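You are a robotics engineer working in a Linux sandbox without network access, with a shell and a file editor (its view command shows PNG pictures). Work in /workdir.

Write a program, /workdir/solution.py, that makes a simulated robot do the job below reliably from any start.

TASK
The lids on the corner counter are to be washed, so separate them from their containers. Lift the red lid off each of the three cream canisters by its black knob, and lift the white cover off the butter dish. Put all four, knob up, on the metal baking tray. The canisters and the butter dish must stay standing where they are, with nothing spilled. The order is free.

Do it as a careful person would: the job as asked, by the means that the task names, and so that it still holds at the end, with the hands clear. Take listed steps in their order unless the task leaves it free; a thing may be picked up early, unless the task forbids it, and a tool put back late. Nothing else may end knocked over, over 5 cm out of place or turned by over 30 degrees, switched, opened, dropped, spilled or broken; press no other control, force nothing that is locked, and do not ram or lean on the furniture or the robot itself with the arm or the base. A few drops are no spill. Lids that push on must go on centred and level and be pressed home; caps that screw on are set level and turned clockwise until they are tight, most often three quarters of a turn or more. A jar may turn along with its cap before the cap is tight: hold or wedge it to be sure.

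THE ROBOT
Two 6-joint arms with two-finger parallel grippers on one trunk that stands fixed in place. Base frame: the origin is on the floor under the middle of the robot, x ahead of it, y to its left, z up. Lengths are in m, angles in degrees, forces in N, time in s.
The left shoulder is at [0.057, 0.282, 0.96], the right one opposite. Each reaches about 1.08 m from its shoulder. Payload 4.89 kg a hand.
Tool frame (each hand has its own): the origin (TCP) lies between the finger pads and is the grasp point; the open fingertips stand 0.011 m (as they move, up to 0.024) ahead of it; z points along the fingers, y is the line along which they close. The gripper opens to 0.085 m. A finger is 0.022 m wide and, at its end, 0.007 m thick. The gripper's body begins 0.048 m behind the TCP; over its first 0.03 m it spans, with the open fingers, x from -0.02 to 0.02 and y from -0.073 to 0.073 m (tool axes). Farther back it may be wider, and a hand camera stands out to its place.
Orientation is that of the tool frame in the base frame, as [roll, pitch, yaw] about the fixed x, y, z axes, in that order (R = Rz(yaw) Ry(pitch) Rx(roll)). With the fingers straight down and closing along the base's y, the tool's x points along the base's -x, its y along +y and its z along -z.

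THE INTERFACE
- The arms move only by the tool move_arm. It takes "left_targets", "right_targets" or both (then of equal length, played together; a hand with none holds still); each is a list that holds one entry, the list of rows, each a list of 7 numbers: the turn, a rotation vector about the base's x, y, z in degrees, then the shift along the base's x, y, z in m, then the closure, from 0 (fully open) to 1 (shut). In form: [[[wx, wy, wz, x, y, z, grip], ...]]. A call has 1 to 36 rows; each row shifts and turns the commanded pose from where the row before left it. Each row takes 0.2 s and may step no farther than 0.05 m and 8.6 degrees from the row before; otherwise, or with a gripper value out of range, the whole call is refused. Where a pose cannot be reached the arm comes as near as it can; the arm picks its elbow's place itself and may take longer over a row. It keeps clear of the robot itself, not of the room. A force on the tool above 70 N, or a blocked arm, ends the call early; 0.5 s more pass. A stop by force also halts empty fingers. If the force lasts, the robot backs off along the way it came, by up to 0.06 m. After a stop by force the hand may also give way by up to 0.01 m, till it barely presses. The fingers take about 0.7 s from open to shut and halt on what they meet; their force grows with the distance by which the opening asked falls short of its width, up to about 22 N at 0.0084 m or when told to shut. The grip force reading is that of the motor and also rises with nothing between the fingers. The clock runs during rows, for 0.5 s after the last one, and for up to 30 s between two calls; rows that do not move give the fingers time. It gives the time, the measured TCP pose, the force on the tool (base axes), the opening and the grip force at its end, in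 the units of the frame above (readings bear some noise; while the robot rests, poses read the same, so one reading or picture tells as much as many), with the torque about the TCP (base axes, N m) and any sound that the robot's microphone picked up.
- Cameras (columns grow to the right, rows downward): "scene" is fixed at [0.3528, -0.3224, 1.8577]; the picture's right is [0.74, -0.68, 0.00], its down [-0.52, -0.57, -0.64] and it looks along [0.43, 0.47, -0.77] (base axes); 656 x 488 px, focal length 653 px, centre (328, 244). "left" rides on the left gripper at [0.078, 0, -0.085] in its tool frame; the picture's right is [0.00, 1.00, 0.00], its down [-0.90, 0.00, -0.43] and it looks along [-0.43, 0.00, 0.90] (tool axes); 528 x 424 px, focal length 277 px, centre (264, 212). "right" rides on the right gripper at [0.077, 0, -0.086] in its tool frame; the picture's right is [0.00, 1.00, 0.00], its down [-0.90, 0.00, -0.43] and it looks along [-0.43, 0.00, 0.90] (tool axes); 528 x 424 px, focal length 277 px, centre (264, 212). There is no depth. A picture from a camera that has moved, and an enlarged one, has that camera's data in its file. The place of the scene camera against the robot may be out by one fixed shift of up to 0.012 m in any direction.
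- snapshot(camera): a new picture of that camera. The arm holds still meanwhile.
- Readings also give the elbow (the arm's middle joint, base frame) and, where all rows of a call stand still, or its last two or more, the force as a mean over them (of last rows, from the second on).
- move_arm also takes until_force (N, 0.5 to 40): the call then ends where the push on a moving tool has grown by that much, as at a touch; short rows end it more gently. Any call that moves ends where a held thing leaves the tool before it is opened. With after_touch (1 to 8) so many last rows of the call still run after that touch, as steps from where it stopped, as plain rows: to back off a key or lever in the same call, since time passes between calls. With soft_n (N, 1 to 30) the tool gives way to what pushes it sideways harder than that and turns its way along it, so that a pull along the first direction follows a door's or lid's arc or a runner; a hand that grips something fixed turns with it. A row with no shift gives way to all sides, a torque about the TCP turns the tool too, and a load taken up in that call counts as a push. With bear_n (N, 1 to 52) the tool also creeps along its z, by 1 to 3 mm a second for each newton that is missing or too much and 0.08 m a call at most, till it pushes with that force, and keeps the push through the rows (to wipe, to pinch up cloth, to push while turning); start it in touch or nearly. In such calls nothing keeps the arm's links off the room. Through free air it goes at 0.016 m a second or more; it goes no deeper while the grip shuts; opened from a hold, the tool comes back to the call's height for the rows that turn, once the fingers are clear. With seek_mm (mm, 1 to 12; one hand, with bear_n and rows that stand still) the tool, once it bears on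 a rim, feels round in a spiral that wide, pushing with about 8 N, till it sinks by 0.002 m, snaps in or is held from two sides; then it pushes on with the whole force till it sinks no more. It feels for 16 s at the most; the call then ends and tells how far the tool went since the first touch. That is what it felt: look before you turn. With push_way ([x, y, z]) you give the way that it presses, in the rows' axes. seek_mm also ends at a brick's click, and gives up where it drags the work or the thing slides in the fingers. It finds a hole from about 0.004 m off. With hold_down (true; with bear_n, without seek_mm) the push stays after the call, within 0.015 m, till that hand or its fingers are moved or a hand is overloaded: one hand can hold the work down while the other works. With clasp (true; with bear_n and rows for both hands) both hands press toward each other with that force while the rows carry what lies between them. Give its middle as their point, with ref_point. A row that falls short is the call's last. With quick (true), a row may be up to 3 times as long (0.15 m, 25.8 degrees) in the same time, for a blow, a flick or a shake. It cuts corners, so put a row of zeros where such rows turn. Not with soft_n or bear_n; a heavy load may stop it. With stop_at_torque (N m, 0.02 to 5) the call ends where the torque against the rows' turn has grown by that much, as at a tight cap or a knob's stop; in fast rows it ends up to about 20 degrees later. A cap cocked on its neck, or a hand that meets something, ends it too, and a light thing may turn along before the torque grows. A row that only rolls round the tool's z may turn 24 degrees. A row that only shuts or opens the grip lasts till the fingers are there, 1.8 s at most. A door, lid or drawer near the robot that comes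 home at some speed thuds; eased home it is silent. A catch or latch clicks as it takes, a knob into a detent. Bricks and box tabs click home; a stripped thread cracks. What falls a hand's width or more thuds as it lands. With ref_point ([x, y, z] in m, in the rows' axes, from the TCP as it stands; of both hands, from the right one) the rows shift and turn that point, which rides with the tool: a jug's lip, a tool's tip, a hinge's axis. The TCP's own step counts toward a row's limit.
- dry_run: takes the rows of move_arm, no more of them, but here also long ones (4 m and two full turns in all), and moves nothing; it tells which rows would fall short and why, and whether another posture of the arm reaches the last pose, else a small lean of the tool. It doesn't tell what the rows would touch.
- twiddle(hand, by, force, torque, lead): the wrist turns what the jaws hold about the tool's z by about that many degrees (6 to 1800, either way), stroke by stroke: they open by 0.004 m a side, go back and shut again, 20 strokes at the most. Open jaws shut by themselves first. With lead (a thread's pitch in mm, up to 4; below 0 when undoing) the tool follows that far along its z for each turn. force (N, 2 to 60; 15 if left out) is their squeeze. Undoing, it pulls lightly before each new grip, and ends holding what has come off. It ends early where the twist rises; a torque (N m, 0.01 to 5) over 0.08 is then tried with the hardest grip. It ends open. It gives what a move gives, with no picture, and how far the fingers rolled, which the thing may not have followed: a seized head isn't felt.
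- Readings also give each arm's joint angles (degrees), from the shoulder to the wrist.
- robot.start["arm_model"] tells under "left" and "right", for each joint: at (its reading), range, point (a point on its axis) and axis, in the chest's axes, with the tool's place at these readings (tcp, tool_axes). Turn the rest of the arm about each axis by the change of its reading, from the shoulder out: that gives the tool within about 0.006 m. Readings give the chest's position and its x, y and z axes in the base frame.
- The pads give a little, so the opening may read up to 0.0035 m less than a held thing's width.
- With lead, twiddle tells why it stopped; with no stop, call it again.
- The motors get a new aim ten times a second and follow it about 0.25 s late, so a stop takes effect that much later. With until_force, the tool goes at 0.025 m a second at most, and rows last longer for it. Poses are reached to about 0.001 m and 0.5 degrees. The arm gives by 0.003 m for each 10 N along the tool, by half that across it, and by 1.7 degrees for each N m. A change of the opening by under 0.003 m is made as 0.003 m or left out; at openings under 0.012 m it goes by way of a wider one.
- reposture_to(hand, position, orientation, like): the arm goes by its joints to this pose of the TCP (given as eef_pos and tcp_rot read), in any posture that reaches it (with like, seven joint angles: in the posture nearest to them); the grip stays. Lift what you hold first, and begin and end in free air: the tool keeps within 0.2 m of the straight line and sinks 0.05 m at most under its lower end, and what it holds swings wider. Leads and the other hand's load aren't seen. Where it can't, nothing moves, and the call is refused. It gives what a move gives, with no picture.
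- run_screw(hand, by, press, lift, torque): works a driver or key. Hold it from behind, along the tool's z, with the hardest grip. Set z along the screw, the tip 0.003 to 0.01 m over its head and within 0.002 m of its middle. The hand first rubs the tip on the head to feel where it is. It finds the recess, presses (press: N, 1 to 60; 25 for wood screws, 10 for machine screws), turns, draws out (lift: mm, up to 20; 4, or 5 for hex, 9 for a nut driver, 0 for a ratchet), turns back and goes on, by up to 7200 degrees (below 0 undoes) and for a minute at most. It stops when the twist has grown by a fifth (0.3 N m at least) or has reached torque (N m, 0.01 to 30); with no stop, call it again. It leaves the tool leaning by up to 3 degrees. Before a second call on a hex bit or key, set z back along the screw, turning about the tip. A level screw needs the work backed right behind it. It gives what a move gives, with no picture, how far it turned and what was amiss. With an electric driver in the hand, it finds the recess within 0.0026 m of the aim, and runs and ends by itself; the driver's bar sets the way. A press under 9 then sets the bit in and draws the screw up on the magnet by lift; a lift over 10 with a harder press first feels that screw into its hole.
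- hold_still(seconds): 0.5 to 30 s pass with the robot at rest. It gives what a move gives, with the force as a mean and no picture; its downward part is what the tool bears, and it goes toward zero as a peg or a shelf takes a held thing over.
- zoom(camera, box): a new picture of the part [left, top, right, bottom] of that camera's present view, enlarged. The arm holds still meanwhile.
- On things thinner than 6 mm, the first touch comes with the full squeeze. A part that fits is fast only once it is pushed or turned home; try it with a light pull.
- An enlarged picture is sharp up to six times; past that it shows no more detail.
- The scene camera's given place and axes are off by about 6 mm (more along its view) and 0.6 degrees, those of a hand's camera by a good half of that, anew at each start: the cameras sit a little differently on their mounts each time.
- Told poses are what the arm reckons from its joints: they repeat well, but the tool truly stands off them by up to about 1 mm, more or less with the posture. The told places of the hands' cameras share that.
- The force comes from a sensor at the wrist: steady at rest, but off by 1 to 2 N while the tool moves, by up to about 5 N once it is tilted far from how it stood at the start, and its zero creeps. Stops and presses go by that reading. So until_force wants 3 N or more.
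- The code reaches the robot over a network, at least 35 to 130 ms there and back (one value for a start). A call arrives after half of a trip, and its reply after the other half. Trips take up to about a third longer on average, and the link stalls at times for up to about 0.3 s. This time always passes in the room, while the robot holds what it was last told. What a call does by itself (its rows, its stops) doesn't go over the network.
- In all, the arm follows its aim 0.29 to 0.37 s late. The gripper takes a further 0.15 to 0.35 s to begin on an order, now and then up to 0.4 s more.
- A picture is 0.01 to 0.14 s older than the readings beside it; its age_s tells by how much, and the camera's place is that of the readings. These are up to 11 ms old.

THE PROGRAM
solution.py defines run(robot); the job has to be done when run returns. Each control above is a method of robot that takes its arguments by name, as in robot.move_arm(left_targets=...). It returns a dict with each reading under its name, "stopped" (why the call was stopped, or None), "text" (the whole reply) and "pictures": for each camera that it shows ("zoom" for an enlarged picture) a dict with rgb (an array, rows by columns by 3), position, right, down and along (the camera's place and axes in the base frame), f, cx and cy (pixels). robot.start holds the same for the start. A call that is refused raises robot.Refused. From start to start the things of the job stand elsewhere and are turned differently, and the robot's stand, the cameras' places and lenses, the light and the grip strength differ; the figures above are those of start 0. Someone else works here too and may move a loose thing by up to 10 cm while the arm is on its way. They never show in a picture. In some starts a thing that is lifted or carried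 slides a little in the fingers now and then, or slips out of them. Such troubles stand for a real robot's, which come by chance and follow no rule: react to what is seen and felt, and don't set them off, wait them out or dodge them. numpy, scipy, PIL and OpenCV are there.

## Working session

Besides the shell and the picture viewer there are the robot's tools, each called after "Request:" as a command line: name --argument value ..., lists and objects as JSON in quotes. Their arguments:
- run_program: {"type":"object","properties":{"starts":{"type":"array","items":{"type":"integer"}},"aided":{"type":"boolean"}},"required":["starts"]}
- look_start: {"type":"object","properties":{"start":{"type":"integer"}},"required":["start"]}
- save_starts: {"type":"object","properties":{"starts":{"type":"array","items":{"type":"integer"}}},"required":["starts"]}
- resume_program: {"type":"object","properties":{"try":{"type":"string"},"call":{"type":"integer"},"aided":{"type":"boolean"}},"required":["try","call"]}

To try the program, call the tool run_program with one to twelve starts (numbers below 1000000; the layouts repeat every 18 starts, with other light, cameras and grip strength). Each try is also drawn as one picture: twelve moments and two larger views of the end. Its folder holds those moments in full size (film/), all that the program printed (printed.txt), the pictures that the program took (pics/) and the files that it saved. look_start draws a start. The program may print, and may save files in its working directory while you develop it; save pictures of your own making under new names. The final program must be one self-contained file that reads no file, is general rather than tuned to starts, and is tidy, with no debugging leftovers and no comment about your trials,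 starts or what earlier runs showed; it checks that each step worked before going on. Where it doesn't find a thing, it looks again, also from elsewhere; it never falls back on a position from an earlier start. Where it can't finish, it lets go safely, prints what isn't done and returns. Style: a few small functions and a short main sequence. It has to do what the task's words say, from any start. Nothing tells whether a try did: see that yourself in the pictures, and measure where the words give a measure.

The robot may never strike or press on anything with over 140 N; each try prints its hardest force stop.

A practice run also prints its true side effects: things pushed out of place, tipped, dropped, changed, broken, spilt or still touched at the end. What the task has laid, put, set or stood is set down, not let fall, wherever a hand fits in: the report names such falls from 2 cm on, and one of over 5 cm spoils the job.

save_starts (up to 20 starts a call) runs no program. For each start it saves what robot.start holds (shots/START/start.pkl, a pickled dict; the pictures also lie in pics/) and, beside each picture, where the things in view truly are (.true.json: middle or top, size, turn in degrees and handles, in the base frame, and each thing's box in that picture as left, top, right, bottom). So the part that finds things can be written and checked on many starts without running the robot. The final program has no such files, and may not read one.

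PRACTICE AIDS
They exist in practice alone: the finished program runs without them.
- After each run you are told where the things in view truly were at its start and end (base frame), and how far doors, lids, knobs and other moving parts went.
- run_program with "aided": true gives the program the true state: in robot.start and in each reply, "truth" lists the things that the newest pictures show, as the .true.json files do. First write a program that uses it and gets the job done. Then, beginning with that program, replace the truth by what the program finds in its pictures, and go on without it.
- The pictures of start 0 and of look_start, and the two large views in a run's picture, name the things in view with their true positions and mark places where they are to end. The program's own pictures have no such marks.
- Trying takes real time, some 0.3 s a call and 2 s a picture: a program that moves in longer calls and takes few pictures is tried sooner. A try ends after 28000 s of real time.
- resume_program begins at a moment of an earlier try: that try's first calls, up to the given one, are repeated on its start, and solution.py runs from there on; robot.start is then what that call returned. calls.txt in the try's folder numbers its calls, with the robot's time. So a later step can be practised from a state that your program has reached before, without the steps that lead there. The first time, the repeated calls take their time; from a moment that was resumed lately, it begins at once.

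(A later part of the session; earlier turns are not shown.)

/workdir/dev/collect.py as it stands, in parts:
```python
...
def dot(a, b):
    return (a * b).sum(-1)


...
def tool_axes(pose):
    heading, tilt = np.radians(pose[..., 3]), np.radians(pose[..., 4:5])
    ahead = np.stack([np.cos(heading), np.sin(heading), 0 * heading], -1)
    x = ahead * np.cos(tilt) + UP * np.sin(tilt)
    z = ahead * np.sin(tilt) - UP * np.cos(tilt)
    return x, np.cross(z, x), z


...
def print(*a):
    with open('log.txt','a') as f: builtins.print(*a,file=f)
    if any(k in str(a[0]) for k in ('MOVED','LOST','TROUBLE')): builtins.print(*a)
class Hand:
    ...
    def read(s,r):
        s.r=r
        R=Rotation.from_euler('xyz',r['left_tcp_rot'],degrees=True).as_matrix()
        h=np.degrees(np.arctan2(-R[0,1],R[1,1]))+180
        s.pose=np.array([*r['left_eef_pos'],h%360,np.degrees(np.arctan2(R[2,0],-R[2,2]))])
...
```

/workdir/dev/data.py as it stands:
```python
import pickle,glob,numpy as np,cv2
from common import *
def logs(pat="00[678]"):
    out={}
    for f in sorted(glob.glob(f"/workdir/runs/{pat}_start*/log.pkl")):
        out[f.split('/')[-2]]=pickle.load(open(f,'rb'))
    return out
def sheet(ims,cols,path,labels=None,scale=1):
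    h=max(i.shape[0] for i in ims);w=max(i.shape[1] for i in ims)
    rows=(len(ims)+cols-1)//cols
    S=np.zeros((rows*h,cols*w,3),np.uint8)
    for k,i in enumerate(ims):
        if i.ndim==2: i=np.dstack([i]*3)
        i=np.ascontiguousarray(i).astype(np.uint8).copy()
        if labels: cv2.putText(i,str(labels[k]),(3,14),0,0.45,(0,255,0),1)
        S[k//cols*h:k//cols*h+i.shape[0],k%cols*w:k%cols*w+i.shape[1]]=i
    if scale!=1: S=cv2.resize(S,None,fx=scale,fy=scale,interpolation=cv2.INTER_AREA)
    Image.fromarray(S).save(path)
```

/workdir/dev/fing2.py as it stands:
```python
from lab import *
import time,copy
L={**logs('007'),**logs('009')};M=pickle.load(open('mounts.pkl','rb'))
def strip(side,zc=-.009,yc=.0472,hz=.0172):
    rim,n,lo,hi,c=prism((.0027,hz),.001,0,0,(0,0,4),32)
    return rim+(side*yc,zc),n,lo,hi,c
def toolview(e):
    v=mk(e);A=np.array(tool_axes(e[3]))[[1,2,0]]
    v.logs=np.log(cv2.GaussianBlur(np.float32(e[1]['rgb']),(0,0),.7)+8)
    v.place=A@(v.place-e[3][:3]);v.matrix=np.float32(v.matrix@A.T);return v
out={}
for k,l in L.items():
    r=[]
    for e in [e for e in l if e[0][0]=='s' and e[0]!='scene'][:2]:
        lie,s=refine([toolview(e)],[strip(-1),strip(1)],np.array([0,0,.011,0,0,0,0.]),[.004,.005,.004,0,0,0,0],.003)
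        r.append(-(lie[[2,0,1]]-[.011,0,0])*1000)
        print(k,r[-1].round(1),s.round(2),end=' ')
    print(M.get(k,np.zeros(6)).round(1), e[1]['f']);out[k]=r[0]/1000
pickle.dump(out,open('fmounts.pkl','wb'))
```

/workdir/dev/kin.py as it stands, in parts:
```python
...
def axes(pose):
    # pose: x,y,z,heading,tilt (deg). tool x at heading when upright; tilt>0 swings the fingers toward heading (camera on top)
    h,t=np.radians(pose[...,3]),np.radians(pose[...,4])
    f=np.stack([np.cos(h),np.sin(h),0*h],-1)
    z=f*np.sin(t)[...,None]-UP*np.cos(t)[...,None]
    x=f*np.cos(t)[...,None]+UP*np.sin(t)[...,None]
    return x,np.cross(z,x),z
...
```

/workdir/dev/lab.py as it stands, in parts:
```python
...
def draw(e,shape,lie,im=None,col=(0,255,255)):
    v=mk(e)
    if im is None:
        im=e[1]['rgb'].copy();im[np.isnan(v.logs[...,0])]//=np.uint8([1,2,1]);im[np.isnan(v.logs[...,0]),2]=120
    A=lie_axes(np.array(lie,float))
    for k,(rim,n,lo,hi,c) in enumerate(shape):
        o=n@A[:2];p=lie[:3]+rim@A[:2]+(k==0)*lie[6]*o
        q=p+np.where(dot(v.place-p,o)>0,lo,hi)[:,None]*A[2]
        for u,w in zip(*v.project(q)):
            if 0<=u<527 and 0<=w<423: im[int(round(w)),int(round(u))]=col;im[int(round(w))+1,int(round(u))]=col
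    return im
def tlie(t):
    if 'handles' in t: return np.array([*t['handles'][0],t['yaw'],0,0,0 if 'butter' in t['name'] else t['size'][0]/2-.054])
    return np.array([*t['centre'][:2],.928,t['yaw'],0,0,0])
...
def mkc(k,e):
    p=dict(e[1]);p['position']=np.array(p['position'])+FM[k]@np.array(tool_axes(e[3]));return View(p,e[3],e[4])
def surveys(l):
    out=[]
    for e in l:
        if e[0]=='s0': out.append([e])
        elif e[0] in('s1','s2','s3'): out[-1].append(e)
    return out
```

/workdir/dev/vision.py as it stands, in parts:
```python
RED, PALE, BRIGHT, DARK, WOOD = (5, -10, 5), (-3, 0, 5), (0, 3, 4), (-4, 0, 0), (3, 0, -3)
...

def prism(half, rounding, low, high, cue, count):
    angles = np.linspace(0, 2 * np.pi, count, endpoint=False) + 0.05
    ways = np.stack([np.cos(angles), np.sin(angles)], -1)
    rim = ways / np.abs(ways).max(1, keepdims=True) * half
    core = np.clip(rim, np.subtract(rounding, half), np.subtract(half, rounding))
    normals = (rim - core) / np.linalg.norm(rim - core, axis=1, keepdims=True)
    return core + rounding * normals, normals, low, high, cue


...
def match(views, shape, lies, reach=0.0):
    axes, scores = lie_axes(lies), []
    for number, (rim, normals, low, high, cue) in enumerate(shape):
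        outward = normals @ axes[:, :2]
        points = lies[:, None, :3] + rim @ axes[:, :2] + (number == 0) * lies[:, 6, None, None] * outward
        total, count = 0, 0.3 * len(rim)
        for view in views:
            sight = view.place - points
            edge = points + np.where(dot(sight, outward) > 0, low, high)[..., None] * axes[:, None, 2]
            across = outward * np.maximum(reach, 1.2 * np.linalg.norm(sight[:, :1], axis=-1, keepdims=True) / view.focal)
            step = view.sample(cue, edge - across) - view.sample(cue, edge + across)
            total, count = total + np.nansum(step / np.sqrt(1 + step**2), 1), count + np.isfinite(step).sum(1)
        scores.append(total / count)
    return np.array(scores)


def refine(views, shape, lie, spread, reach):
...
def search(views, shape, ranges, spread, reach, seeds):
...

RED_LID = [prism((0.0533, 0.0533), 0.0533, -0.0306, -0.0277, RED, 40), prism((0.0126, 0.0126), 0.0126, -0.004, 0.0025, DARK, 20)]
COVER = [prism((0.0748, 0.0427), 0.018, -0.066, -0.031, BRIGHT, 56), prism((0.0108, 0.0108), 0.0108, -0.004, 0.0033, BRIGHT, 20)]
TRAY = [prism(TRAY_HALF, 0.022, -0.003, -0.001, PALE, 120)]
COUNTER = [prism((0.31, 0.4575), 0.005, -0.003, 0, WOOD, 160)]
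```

View /workdir/dev/a.png

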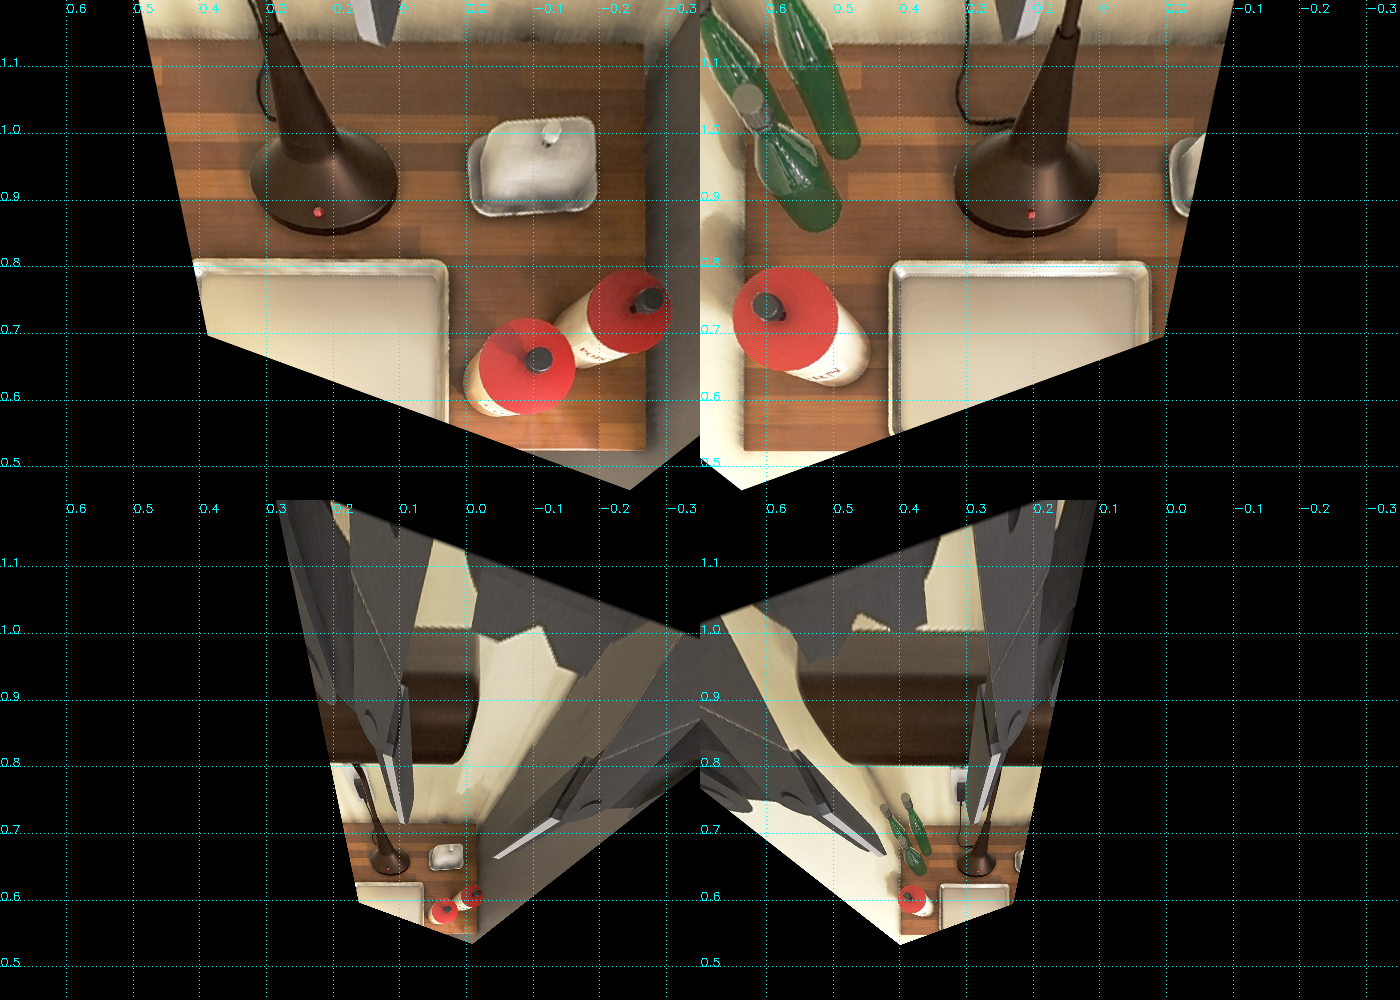

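```bash
cd /workdir/dev && sed -i 's/COUNTER = \[prism((0.31, 0.4575)/COUNTER = [prism((0.312, 0.461)/' vision.py && echo 'LAMP_FOOT = [prism((0.083, 0.105), 0.08, -0.015, 0, DARK, 60)]' >> vision.py && cat > t7.py <<'E'
from lab import *
import time,sys
L=logs('009')
ar=np.arange
for k,l in list(L.items())[int(sys.argv[1])::2]:
  for i,S in enumerate(surveys(l)):
    V=[mkc(k,e) for e in S];T=S[-1][2];t0=time.time();dy=T['baking tray']['centre'][1]//.2*.05-.05
    X,Y=ar(.5,1.12,.012),ar(-.25+dy,.62+dy,.012)
    o=f'{k[4:]} {i}'
    if i==0:
        f=search(V,LAMP_FOOT,[X[::2],Y[::2],[.925]],[.01,.01,0,0,0,0,0],.02,3)
        o+=f' lamp {((f[0][0][:2]-(.925,.21+dy))*1000).round()} {[x[1][0].round(2).item() for x in f]}'
    f=search(V,RED_LID,[X,Y,ar(.952,1.11,.017)],[.006,.006,.008,0,.04,.04,.004],.012,7);t1=time.time()
    seen=[]
    for lie,s in f:
        if any(np.linalg.norm(lie[:3]-q)<.04 for q in seen): continue
        seen.append(lie[:3])
        n=min([n for n in T if 'lid' in n and 'butter' not in n],key=lambda n:np.linalg.norm(tlie(T[n])[:3]-lie[:3]));d=(lie-tlie(T[n]))
        if len(seen)<=4: o+=f' | {n[:3]}{"*" if T[n]["tilt"] else ""} '+(' '.join(f'{x*1000:.0f}' for x in d[[0,1,2,6]]) if np.linalg.norm(d[:3])<.03 else 'FALSE')+f' s{s[0]:.2f},{s[1]:.2f}'
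    f=search(V,COVER,[X,Y,[.987],ar(0,180,15)],[.006,.006,.004,6,.04,.04,0],.01,8);t2=time.time()
    t=T['butter dish lid'];seen=[]
    for lie,s in f:
        if any(np.linalg.norm(lie[:3]-q)<.015 for q in seen): continue
        seen.append(lie[:3]);d=lie-tlie(t)
        if len(seen)<=2: o+=f' || C{"*" if t["tilt"] else ""} '+' '.join(f'{x*1000:.0f}' for x in d[:3])+f' y{(d[3]+90)%180-90:.0f} s{s[0]:.2f},{s[1]:.2f}'
    print(o,flush=True)
print(t1-t0,t2-t1)
E
export OMP_NUM_THREADS=1 OPENBLAS_NUM_THREADS=1; python t7.py 0 > o0.txt & python t7.py 1 > o1.txt; wait; cat o0.txt o1.txt
```

```text
start19 0 lamp [14.  5.] [0.51, 0.28, 0.18] | cof 0 1 -4 0 s0.85,0.81 | cor -6 -4 7 -2 s0.82,0.77 | pop 1 -2 -4 1 s0.85,0.72 || C -1 2 1 y0 s0.73,0.72 || C 2 462 4 y-3 s0.42,0.31
start19 1 | cof 2 -1 -8 1 s0.83,0.81 | pop -1 2 -0 -1 s0.83,0.79 | cor -5 -4 6 -2 s0.82,0.77 || C 3 3 -2 y4 s0.70,0.65 || C -4 35 9 y2 s0.59,0.26
start19 2 | cof 2 -1 -9 1 s0.83,0.80 | pop -1 2 -1 -1 s0.83,0.79 | cor -7 -5 10 -3 s0.82,0.75 || C -2 3 -1 y0 s0.83,0.49 || C 192 -217 5 y3 s0.67,0.36
start19 3 | cof -1 2 -4 -0 s0.83,0.80 | pop -1 2 0 -1 s0.83,0.78 | cor -6 -5 8 -3 s0.82,0.76 || C -3 3 -0 y0 s0.84,0.49 || C 189 -217 10 y4 s0.68,0.36
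start19 4 | cof -0 3 -3 -0 s0.83,0.80 | pop -0 2 -1 -1 s0.83,0.79 | cor -5 -3 6 -2 s0.82,0.76 || C -2 3 -0 y1 s0.84,0.44 || C 191 -217 8 y5 s0.68,0.37
start19 5 | cor -3 2 1 -1 s0.86,0.83 | cof -0 3 -3 -0 s0.83,0.80 | pop -1 2 0 -1 s0.83,0.79 | cof FALSE s0.56,0.46 || C -3 3 -0 y0 s0.84,0.43 || C 189 -216 8 y5 s0.69,0.33
start21 0 lamp [12.  1.] [0.55, 0.31, 0.29] | cof -0 -2 -6 0 s0.86,0.81 | pop 1 -5 -4 1 s0.86,0.76 | cor -7 -8 10 -2 s0.83,0.75 || C 1 -2 -0 y-0 s0.70,0.72 || C -74 288 -7 y-89 s0.51,0.25
start21 1 | cof 1 -3 -8 0 s0.78,0.81 | cor -8 -10 14 -3 s0.83,0.75 | cof FALSE s0.49,0.46 || C -2 1 2 y0 s0.66,0.63 || C 1 489 4 y-5 s0.51,0.23
start21 2 | cof 0 -1 -5 1 s0.79,0.81 | cor -8 -9 11 -3 s0.83,0.75 | cof FALSE s0.52,0.48 || C* 1 -1 -4 y2 s0.81,0.65 || C* 19 -6 -8 y4 s0.69,0.20
start21 3 | cof 1 -2 -7 0 s0.78,0.81 | cor -8 -9 12 -3 s0.83,0.75 | cor 7 14 -22 3 s0.77,0.66 || C -3 -0 1 y1 s0.85,0.62 || C 189 -225 8 y3 s0.67,0.28
start21 4 | cof -1 -0 -2 -0 s0.84,0.82 | cor -8 -10 13 -3 s0.83,0.75 | cof FALSE s0.61,0.53 | cor FALSE s0.55,0.52 || C -3 -0 0 y1 s0.85,0.60 || C 189 -224 7 y3 s0.67,0.35
start21 5 | cor -2 -0 -1 -0 s0.85,0.84 | cof -0 -0 -4 0 s0.84,0.82 | cor FALSE s0.41,0.31 || C -3 -0 0 y1 s0.84,0.60 || C 187 -223 10 y1 s0.67,0.35
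start21 6 | cor -3 -1 0 -1 s0.87,0.84 | cof -1 0 -2 -0 s0.84,0.82 | cof FALSE s0.60,0.56 | cof FALSE s0.61,0.52 || C -3 -0 0 y1 s0.85,0.59 || C 190 -225 6 y2 s0.68,0.35
start24 0 lamp [11.  2.] [0.52, 0.19, 0.18] | cof -1 -1 -8 1 s0.86,0.81 | cor -9 -9 14 -3 s0.83,0.77 | pop -0 -5 -7 2 s0.85,0.74 || C 6 -4 -9 y0 s0.71,0.74 || C -77 298 -2 y87 s0.47,0.17
start24 1 | cof 0 -2 -11 1 s0.84,0.81 | pop -3 2 -1 -0 s0.84,0.79 | cor -9 -8 13 -3 s0.83,0.75 || C -7 6 5 y-0 s0.69,0.68 || C 1 33 1 y27 s0.39,0.31
start24 2 | cof 0 -2 -11 1 s0.84,0.80 | pop -3 2 -0 0 s0.84,0.78 | cor -6 -3 9 -1 s0.84,0.74 || C* 4 -0 -8 y-0 s0.74,0.58 || C* 1 34 -7 y82 s0.48,0.18
start24 3 | cof -0 -1 -9 1 s0.84,0.81 | pop -3 1 -0 -0 s0.83,0.78 | cor -9 -9 14 -3 s0.83,0.75 || C -5 2 1 y0 s0.82,0.55 || C 193 -221 5 y4 s0.65,0.33
start24 4 | cof -2 3 -1 -0 s0.83,0.82 | pop -3 2 -0 -0 s0.83,0.78 | cor -10 -10 17 -4 s0.83,0.76 || C -4 2 -0 y-1 s0.83,0.58 || C 192 -221 7 y1 s0.68,0.36
start24 5 | cor* -4 3 1 0 s0.84,0.82 | cof -2 3 -0 -0 s0.83,0.82 | pop -3 2 2 -0 s0.83,0.78 | cof FALSE s0.60,0.52 || C -5 2 1 y-1 s0.84,0.50 || C 192 -221 6 y2 s0.68,0.35
start24 6 | cor -5 1 3 -1 s0.87,0.84 | cof -2 3 -1 -0 s0.84,0.82 | pop -3 2 -1 -0 s0.83,0.78 | cof FALSE s0.60,0.52 || C -5 2 1 y-0 s0.84,0.54 || C 191 -222 6 y1 s0.68,0.29
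start36 0 lamp [13.  3.] [0.53, 0.18, 0.15] | cof -1 -0 -5 -0 s0.86,0.80 | pop -1 -2 -3 1 s0.86,0.74 | cor -8 -8 12 -3 s0.83,0.75 || C -0 -1 -3 y1 s0.71,0.69 || C -1 478 4 y-8 s0.49,0.27
start36 1 | pop -2 2 -1 -0 s0.87,0.85 | cof 1 -2 -12 1 s0.84,0.80 | cor -9 -9 14 -3 s0.83,0.75 || C -2 3 1 y2 s0.68,0.65 || C 1 475 3 y-5 s0.47,0.28
start36 2 | cof 1 -2 -10 1 s0.84,0.81 | cor -8 -8 11 -3 s0.83,0.76 | pop -3 2 -2 -0 s0.78,0.72 || C -6 5 6 y0 s0.70,0.64 || C 0 30 3 y8 s0.50,0.31
start36 3 | cof 2 -3 -13 1 s0.84,0.80 | cor -9 -9 13 -3 s0.83,0.75 | pop -2 2 -3 -0 s0.78,0.72 || C -3 1 -1 y-1 s0.84,0.58 || C 239 -233 8 y5 s0.69,0.34
start36 4 | cor -8 -7 11 -3 s0.83,0.76 | pop -2 2 -2 -0 s0.78,0.72 | pop FALSE s0.74,0.69 || C -3 1 -2 y-1 s0.84,0.58 || C 239 -232 6 y2 s0.70,0.37
start36 5 | cor* -2 3 -2 1 s0.84,0.80 | pop -3 2 -3 0 s0.78,0.72 | pop FALSE s0.74,0.69 | cor* FALSE s0.46,0.41 || C -3 1 -1 y-1 s0.84,0.52 || C 240 -232 6 y2 s0.69,0.34
start36 6 | cor -3 1 0 -1 s0.86,0.83 | pop -2 2 -3 0 s0.78,0.72 | pop FALSE s0.74,0.68 | cor FALSE s0.50,0.50 || C -3 1 -1 y-1 s0.84,0.59 || C 239 -232 7 y2 s0.68,0.30
0.7617573738098145 1.1152169704437256
start20 0 lamp [15. -1.] [0.53, 0.28, 0.18] | cof -0 -2 -5 1 s0.86,0.82 | pop 1 -5 -4 1 s0.86,0.76 | cor -5 -9 12 -3 s0.83,0.77 || C 4 -4 -1 y1 s0.72,0.78 || C 1 25 6 y1 s0.50,0.23
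start20 1 | cof -0 -1 -3 0 s0.84,0.81 | pop -1 -1 1 -0 s0.83,0.78 | cor -5 -9 11 -3 s0.83,0.76 || C -2 -0 5 y3 s0.70,0.69 || C -4 28 11 y1 s0.58,0.32
start20 2 | cof -0 -1 -4 0 s0.84,0.81 | pop -1 -0 1 -0 s0.83,0.77 | cor -5 -8 11 -3 s0.83,0.77 || C* -3 0 3 y-1 s0.74,0.79 || C* 87 -117 -0 y-0 s0.55,0.36
start20 3 | cof 0 -2 -5 0 s0.84,0.80 | pop -1 -0 -1 -0 s0.83,0.78 | cor -5 -8 11 -3 s0.83,0.76 || C -2 -0 2 y-0 s0.85,0.59 || C 191 -224 8 y7 s0.68,0.34
start20 4 | pop -1 -0 0 -0 s0.83,0.77 | cor -5 -8 11 -3 s0.83,0.76 | pop FALSE s0.61,0.63 | cof* 4 4 20 2 s0.37,0.14 || C -2 -1 2 y-0 s0.82,0.57 || C 192 -225 7 y9 s0.68,0.32
start20 5 | cor -2 -1 3 -1 s0.86,0.83 | pop -1 -1 1 -0 s0.83,0.78 | pop FALSE s0.60,0.65 | cof* FALSE s0.43,0.07 || C -2 -1 2 y-1 s0.84,0.55 || C 193 -225 6 y9 s0.68,0.34
start22 0 lamp [14.  5.] [0.52, 0.26, 0.21] | cof -1 1 -3 -0 s0.85,0.77 | cor -4 -1 4 -2 s0.82,0.76 | pop -1 0 -3 0 s0.84,0.69 || C -4 1 2 y1 s0.64,0.68 || C 8 28 -5 y11 s0.42,0.32
start22 1 | cof 2 -2 -11 1 s0.84,0.81 | cor -9 -10 20 -4 s0.82,0.76 | pop* FALSE s0.80,-0.01 || C -7 6 6 y-2 s0.69,0.62 || C -3 32 4 y10 s0.61,0.29
start22 2 | cof 2 -2 -12 1 s0.84,0.81 | cor -4 -2 9 -1 s0.83,0.73 | pop* FALSE s0.80,-0.02 || C* -8 7 7 y-2 s0.70,0.68 || C* 7 2 -7 y-5 s0.66,0.67
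start25 0 lamp [15.  3.] [0.53, 0.28, 0.21] | cof -0 1 -0 -0 s0.86,0.80 | pop -1 0 1 0 s0.86,0.76 | cor -5 -7 12 -3 s0.83,0.75 || C -5 1 6 y-1 s0.71,0.65 || C 5 477 5 y-8 s0.42,0.31
start25 1 | cof 3 -2 -11 1 s0.84,0.79 | pop 0 2 -2 -0 s0.83,0.78 | cor -6 -8 13 -3 s0.83,0.76 || C 2 1 1 y2 s0.71,0.68 || C 12 23 -3 y-3 s0.54,0.27
start25 2 | cof 3 -2 -10 1 s0.84,0.81 | pop 0 2 -2 -0 s0.83,0.79 | cor -5 -7 11 -3 s0.83,0.75 || C -0 1 -2 y0 s0.83,0.59 || C 195 -220 6 y-2 s0.65,0.33
start25 3 | pop -0 2 -1 -0 s0.83,0.78 | cor -6 -8 14 -3 s0.83,0.77 | pop FALSE s0.61,0.66 | cof* FALSE s0.53,0.03 || C -1 2 -1 y-0 s0.81,0.60 || C 193 -220 8 y-1 s0.65,0.33
start25 4 | cor 0 1 -0 -1 s0.86,0.84 | pop 0 2 -1 -0 s0.83,0.78 | pop FALSE s0.62,0.65 | cof* FALSE s0.54,0.02 || C -1 2 -1 y0 s0.83,0.60 || C 194 -220 7 y-2 s0.65,0.32
1.1371312141418457 1.6293246746063232
```

```bash
cd /workdir/dev && cat > t8.py <<'E'
from lab import *
L=logs('009');rng=np.random.default_rng(1);R={}
for k,l in L.items():
  for i,e in enumerate(l):
    if e[0]=='s0': S=[]
    if e[0] in('s0','s1','s2','s3'): S.append(e)
    if not e[0].startswith('mid'): continue
    n=e[0][4:];t=e[2][n];c='butter' in n
    for mode,es in (('hover',[l[i-1]]),('close',[l[i-1],e]),('all',[l[i-1],e]+S)):
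        V=[mkc(k,x) for x in es];g=tlie(t)+rng.normal(size=7)*[.003,.003,.005,3*c,0,0,.001*(not c)]
        lie,s=refine(V,COVER if c else RED_LID,g,[.006,.006,.006,5,.08,.08,0] if c else [.006,.006,.008,0,.08,.08,.003],.006)
        d=lie-tlie(t);R.setdefault((c,mode),[]).append([*(d[:3]*1000),(d[3]+90)%180-90,np.degrees(np.hypot(*lie[4:6]))-t['tilt'],d[6]*1000,*s])
for k,v in sorted(R.items()):
    v=np.array(v);print(k,len(v),'\n  mean',v.mean(0).round(2),'\n  sd  ',v.std(0).round(2),'\n  max ',abs(v[:,:6]).max(0).round(1),v[:,6:].min(0).round(2))
E
python t8.py
```

```text
(False, 'all') 24 
  mean [-0.15  0.09 -1.6   0.    0.84  0.59  0.87  0.8 ] 
  sd   [1.02 1.16 1.65 0.   0.4  0.48 0.02 0.04] 
  max  [2.1 2.7 4.6 0.  1.9 1.5] [0.83 0.71]
(False, 'close') 24 
  mean [-0.08 -0.2  -0.25  0.    0.68  0.42  0.81  0.79] 
  sd   [1.31 1.18 2.75 0.   0.45 0.85 0.01 0.02] 
  max  [2.3 2.7 4.9 0.  1.6 1.9] [0.79 0.74]
(False, 'hover') 24 
  mean [ 0.27  0.22 -4.24  0.    0.94  1.42  0.72  0.71] 
  sd   [1.17 1.33 3.45 0.   0.45 0.86 0.01 0.01] 
  max  [ 2.5  2.8 10.   0.   1.8  2.7] [0.71 0.69]
(True, 'all') 10 
  mean [-0.28 -0.42  1.24  0.07  0.57  0.    0.73  0.69] 
  sd   [1.54 2.13 2.87 0.75 1.65 0.   0.04 0.06] 
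  max  [2.8 3.2 5.7 1.7 3.6 0. ] [0.68 0.55]
(True, 'close') 10 
  mean [-0.44  0.19  2.43 -0.52  1.43  0.    0.76  0.72] 
  sd   [1.39 1.62 1.87 0.55 0.97 0.   0.03 0.06] 
  max  [2.4 3.1 5.8 1.5 2.3 0. ] [0.7 0.6]
(True, 'hover') 10 
  mean [-0.52  0.09  2.31 -0.51  1.59  0.    0.69  0.65] 
  sd   [1.6  2.37 2.63 0.81 1.24 0.   0.04 0.04] 
  max  [3.1 3.8 7.2 1.7 3.8 0. ] [0.62 0.57]
```

```bash
cd /workdir/dev && python - <<'E'
s=open('vision.py').read()
s=s.replace("def prism(half, rounding, low, high, cue, count):","def prism(half, rounding, low, high, cue, count, taper=0.0):").replace("return core + rounding * normals, normals, low, high, cue","return core + rounding * normals, normals, low, high, taper, cue")
s=s.replace("(rim, normals, low, high, cue) in","(rim, normals, low, high, taper, cue) in")
s=s.replace("""            edge = points + np.where(dot(sight, outward) > 0, low, high)[..., None] * axes[:, None, 2]
""","""            edge = points + np.where(dot(sight, outward)[..., None] > 0, low * upward, high * upward - taper * outward)
""").replace("outward = normals @ axes[:, :2]","outward, upward = normals @ axes[:, :2], axes[:, None, 2]")
open('vision.py','w').write(s)
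s=open('lab.py').read()
s=s.replace("(rim,n,lo,hi,c)","(rim,n,lo,hi,tp,c)").replace("q=p+np.where(dot(v.place-p,o)>0,lo,hi)[:,None]*A[2]","q=p+np.where(dot(v.place-p,o)[:,None]>0,lo*A[2],hi*A[2]-tp*o)")
open('lab.py','w').write(s)
s=open('fing2.py').read()
s=s.replace("rim,n,lo,hi,c=","rim,*rest=").replace("n,lo,hi,c\n","*rest\n").replace("logs('007'),","logs('007'),**logs('008'),").replace("[:2]:","[:1]:")
open('fing2.py','w').write(s)
E
python fing2.py | cut -c1-50 | tail -20 | head -13
cat > calib2.py <<'E'
from lab import *
from scipy.optimize import minimize
L={**logs('007'),**logs('008'),**logs('009')}
def shapes(q):
    return dict(red=[prism((.0533+q[0],)*2,.0533+q[0],-.0306+q[1],-.0277+q[2],RED,40),prism((.0126+q[3],)*2,.0126+q[3],-.004+q[4],.0025+q[5],DARK,20)],
     cov=[prism((.0748+q[6],.0427+q[7]),.018+q[8],-.066+q[9],-.031+q[10],BRIGHT,56,.002+q[14]),prism((.0108+q[11],)*2,.0108+q[11],-.004+q[12],.0033+q[13],BRIGHT,20)])
# per observation: refine lie, collect residuals; shape is tuned so that the fitted lie matches the truth
O=[]
for k,l in L.items():
    for e in l:
        w=e[0].split(' ',1)
        if w[0] in('hover','mid','after') and e[2][w[1]]['tilt']==0 and e[2][w[1]]['centre'][2]>.9 and e[4]>.05 and np.linalg.norm(e[3][:3]-e[2][w[1]]['handles'][0])<.11:
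            v=mkc(k,e);v.A=np.array(tool_axes(e[3]));v.p0=v.place.copy()
            O.append((k,'cov' if 'butter' in w[1] else 'red',v,tlie(e[2][w[1]])[None]))
print(len(O))
runs=list(L);off={k:np.zeros(3) for k in runs};q=np.zeros(15)
def sc(os_,S):
    t=0
    for k,kk,v,lie in os_: v.place=v.p0+off[k]/1000@v.A;t+=match([v],S[kk],lie).sum()
    return t
for it in range(3):
    S=shapes(q)
    for k in runs:
        os_=[o for o in O if o[0]==k]
        def f(m): off[k]=m;return -sc(os_,S)
        off[k]=minimize(f,off[k],method='Nelder-Mead',options=dict(initial_simplex=off[k]+np.r_[np.zeros((1,3)),np.eye(3)],xatol=.1,fatol=1e-3)).x
    A=np.array(list(off.values()));print('offset',A.mean(0),A.std(0),abs(A-A.mean(0)).max(0))
    for kk,ix in (('red',range(6)),('cov',range(6,15))):
        ix=list(ix);os_=[o for o in O if o[1]==kk]
        def f(x): q[ix]=x/1000;return -sc(os_,shapes(q))
        r=minimize(f,q[ix]*1000,method='Powell',options=dict(maxiter=3,xtol=.05));print(kk,f(r.x)/len(os_))
    print((q*1000).round(1),flush=True)
E
timeout 500 python calib2.py
```

```text
007_start7 [-2.9 -2.4  5.9] [0.72 0.7 ] [-3.1 -1.2
008_start10 [ 3.1 -2.3 -2.6] [0.71 0.72] [0. 0. 0.
008_start11 [-1.4 -0.8  6.4] [0.74 0.74] [0. 0. 0.
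008_start12 [-1.2  0.1 -4. ] [0.72 0.72] [0. 0. 0.
008_start13 [4.3 0.8 2.7] [0.73 0.73] [0. 0. 0. 0.
008_start14 [ 7.6  2.  -6.7] [0.74 0.74] [0. 0. 0.
008_start15 [0.8 1.2 1.6] [0.74 0.74] [0. 0. 0. 0.
008_start16 [ 4.7  0.7 -0.5] [0.73 0.73] [0. 0. 0.
008_start17 [ 0.2  2.  -4.1] [0.74 0.72] [0. 0. 0.
008_start18 [-1.5  0.1  1.4] [0.7  0.71] [0. 0. 0.
008_start26 [2.  0.8 4.3] [0.74 0.74] [0. 0. 0. 0.
008_start8 [-2.4  0.1  4.9] [0.73 0.73] [0. 0. 0. 
008_start9 [-2.2 -0.2 -0.1] [0.74 0.74] [0. 0. 0. 
222
offset [-0.975 -0.093  0.726] [1.036 1.043 0.645] [2.679 1.818 1.586]
red -1.2988519042359952
cov -1.0638608006683985
[-0.1 20.8  0.  -0.2 -3.4  1.3  0.4 -0.4  3.4 -1.2  6.1  0.5  0.8 -1.   0.6]
offset [-0.877 -0.205  0.501] [1.166 1.08  1.19 ] [2.97  2.018 4.587]
red -1.299147759455417
cov -1.0922996290138103
[ -0.  -24.8  -0.   -0.2  -3.5   1.3   0.4  -0.4   4.6  -1.1   6.2   0.5   0.8  -1.2   0.6]
offset [-0.857 -0.215  0.449] [1.182 1.096 1.125] [3.025 2.102 4.465]
red -1.2990275124411825
cov -1.094588782773422
[ -0.  -26.4  -0.   -0.2  -3.4   1.3   0.4  -0.4   4.6  -1.1   6.2   0.5   0.8  -1.2   0.6]
```

```bash
cd /workdir/dev && python - <<'E'
s=open('vision.py').read()
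i=s.index('RED_LID = ');j=s.index('TRAY = ')
s=s[:i]+"""RED_LID = [prism((0.0533, 0.0533), 0.0533, -0.031, -0.0277, RED, 40), prism((0.0124, 0.0124), 0.0124, -0.006, 0.0035, DARK, 20)]
COVER = [prism((0.0752, 0.0423), 0.022, -0.067, -0.025, BRIGHT, 56, 0.0026), prism((0.0113, 0.0113), 0.0113, -0.003, 0.002, BRIGHT, 20)]
"""+s[j:]
open('vision.py','w').write(s)
s=open('fing2.py').read()
s=s.replace("zc=-.009","zc=-.0085").replace("[.011,0,0]","[.0101,0,0]")
open('fing2.py','w').write(s)
E
python fing2.py >/dev/null; python t8.py
```

```text
(False, 'all') 24 
  mean [ 0.1   0.14 -1.51  0.    0.82  0.36  0.87  0.81] 
  sd   [0.96 1.01 1.51 0.   0.39 0.48 0.01 0.04] 
  max  [2.1 2.3 5.2 0.  1.8 1.3] [0.84 0.74]
(False, 'close') 24 
  mean [ 0.08 -0.16 -0.41  0.    0.67  0.25  0.81  0.79] 
  sd   [1.21 0.98 2.69 0.   0.39 0.84 0.01 0.01] 
  max  [2.2 2.2 5.9 0.  1.6 1.9] [0.79 0.74]
(False, 'hover') 24 
  mean [ 0.4   0.27 -3.51  0.    0.89  1.05  0.72  0.71] 
  sd   [1.13 1.12 3.6  0.   0.37 0.88 0.01 0.01] 
  max  [2.2 2.3 9.4 0.  1.6 2.3] [0.71 0.69]
(True, 'all') 10 
  mean [-0.55  0.24  1.58 -0.03  0.05  0.    0.79  0.73] 
  sd   [1.16 1.36 1.23 0.62 0.61 0.   0.03 0.03] 
  max  [2.2 2.7 4.4 1.6 1.1 0. ] [0.72 0.66]
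(True, 'close') 10 
  mean [-0.37 -0.11  1.35  0.32  0.2   0.    0.81  0.74] 
  sd   [1.18 1.1  1.48 0.26 0.6  0.   0.01 0.04] 
  max  [2.3 1.9 4.5 1.  1.2 0. ] [0.78 0.67]
(True, 'hover') 10 
  mean [-0.55 -0.13  1.35  0.4   0.2   0.    0.74  0.66] 
  sd   [1.27 1.26 1.63 0.32 0.46 0.   0.01 0.03] 
  max  [2.3 2.4 4.3 0.9 1.  0. ] [0.71 0.6 ]
```

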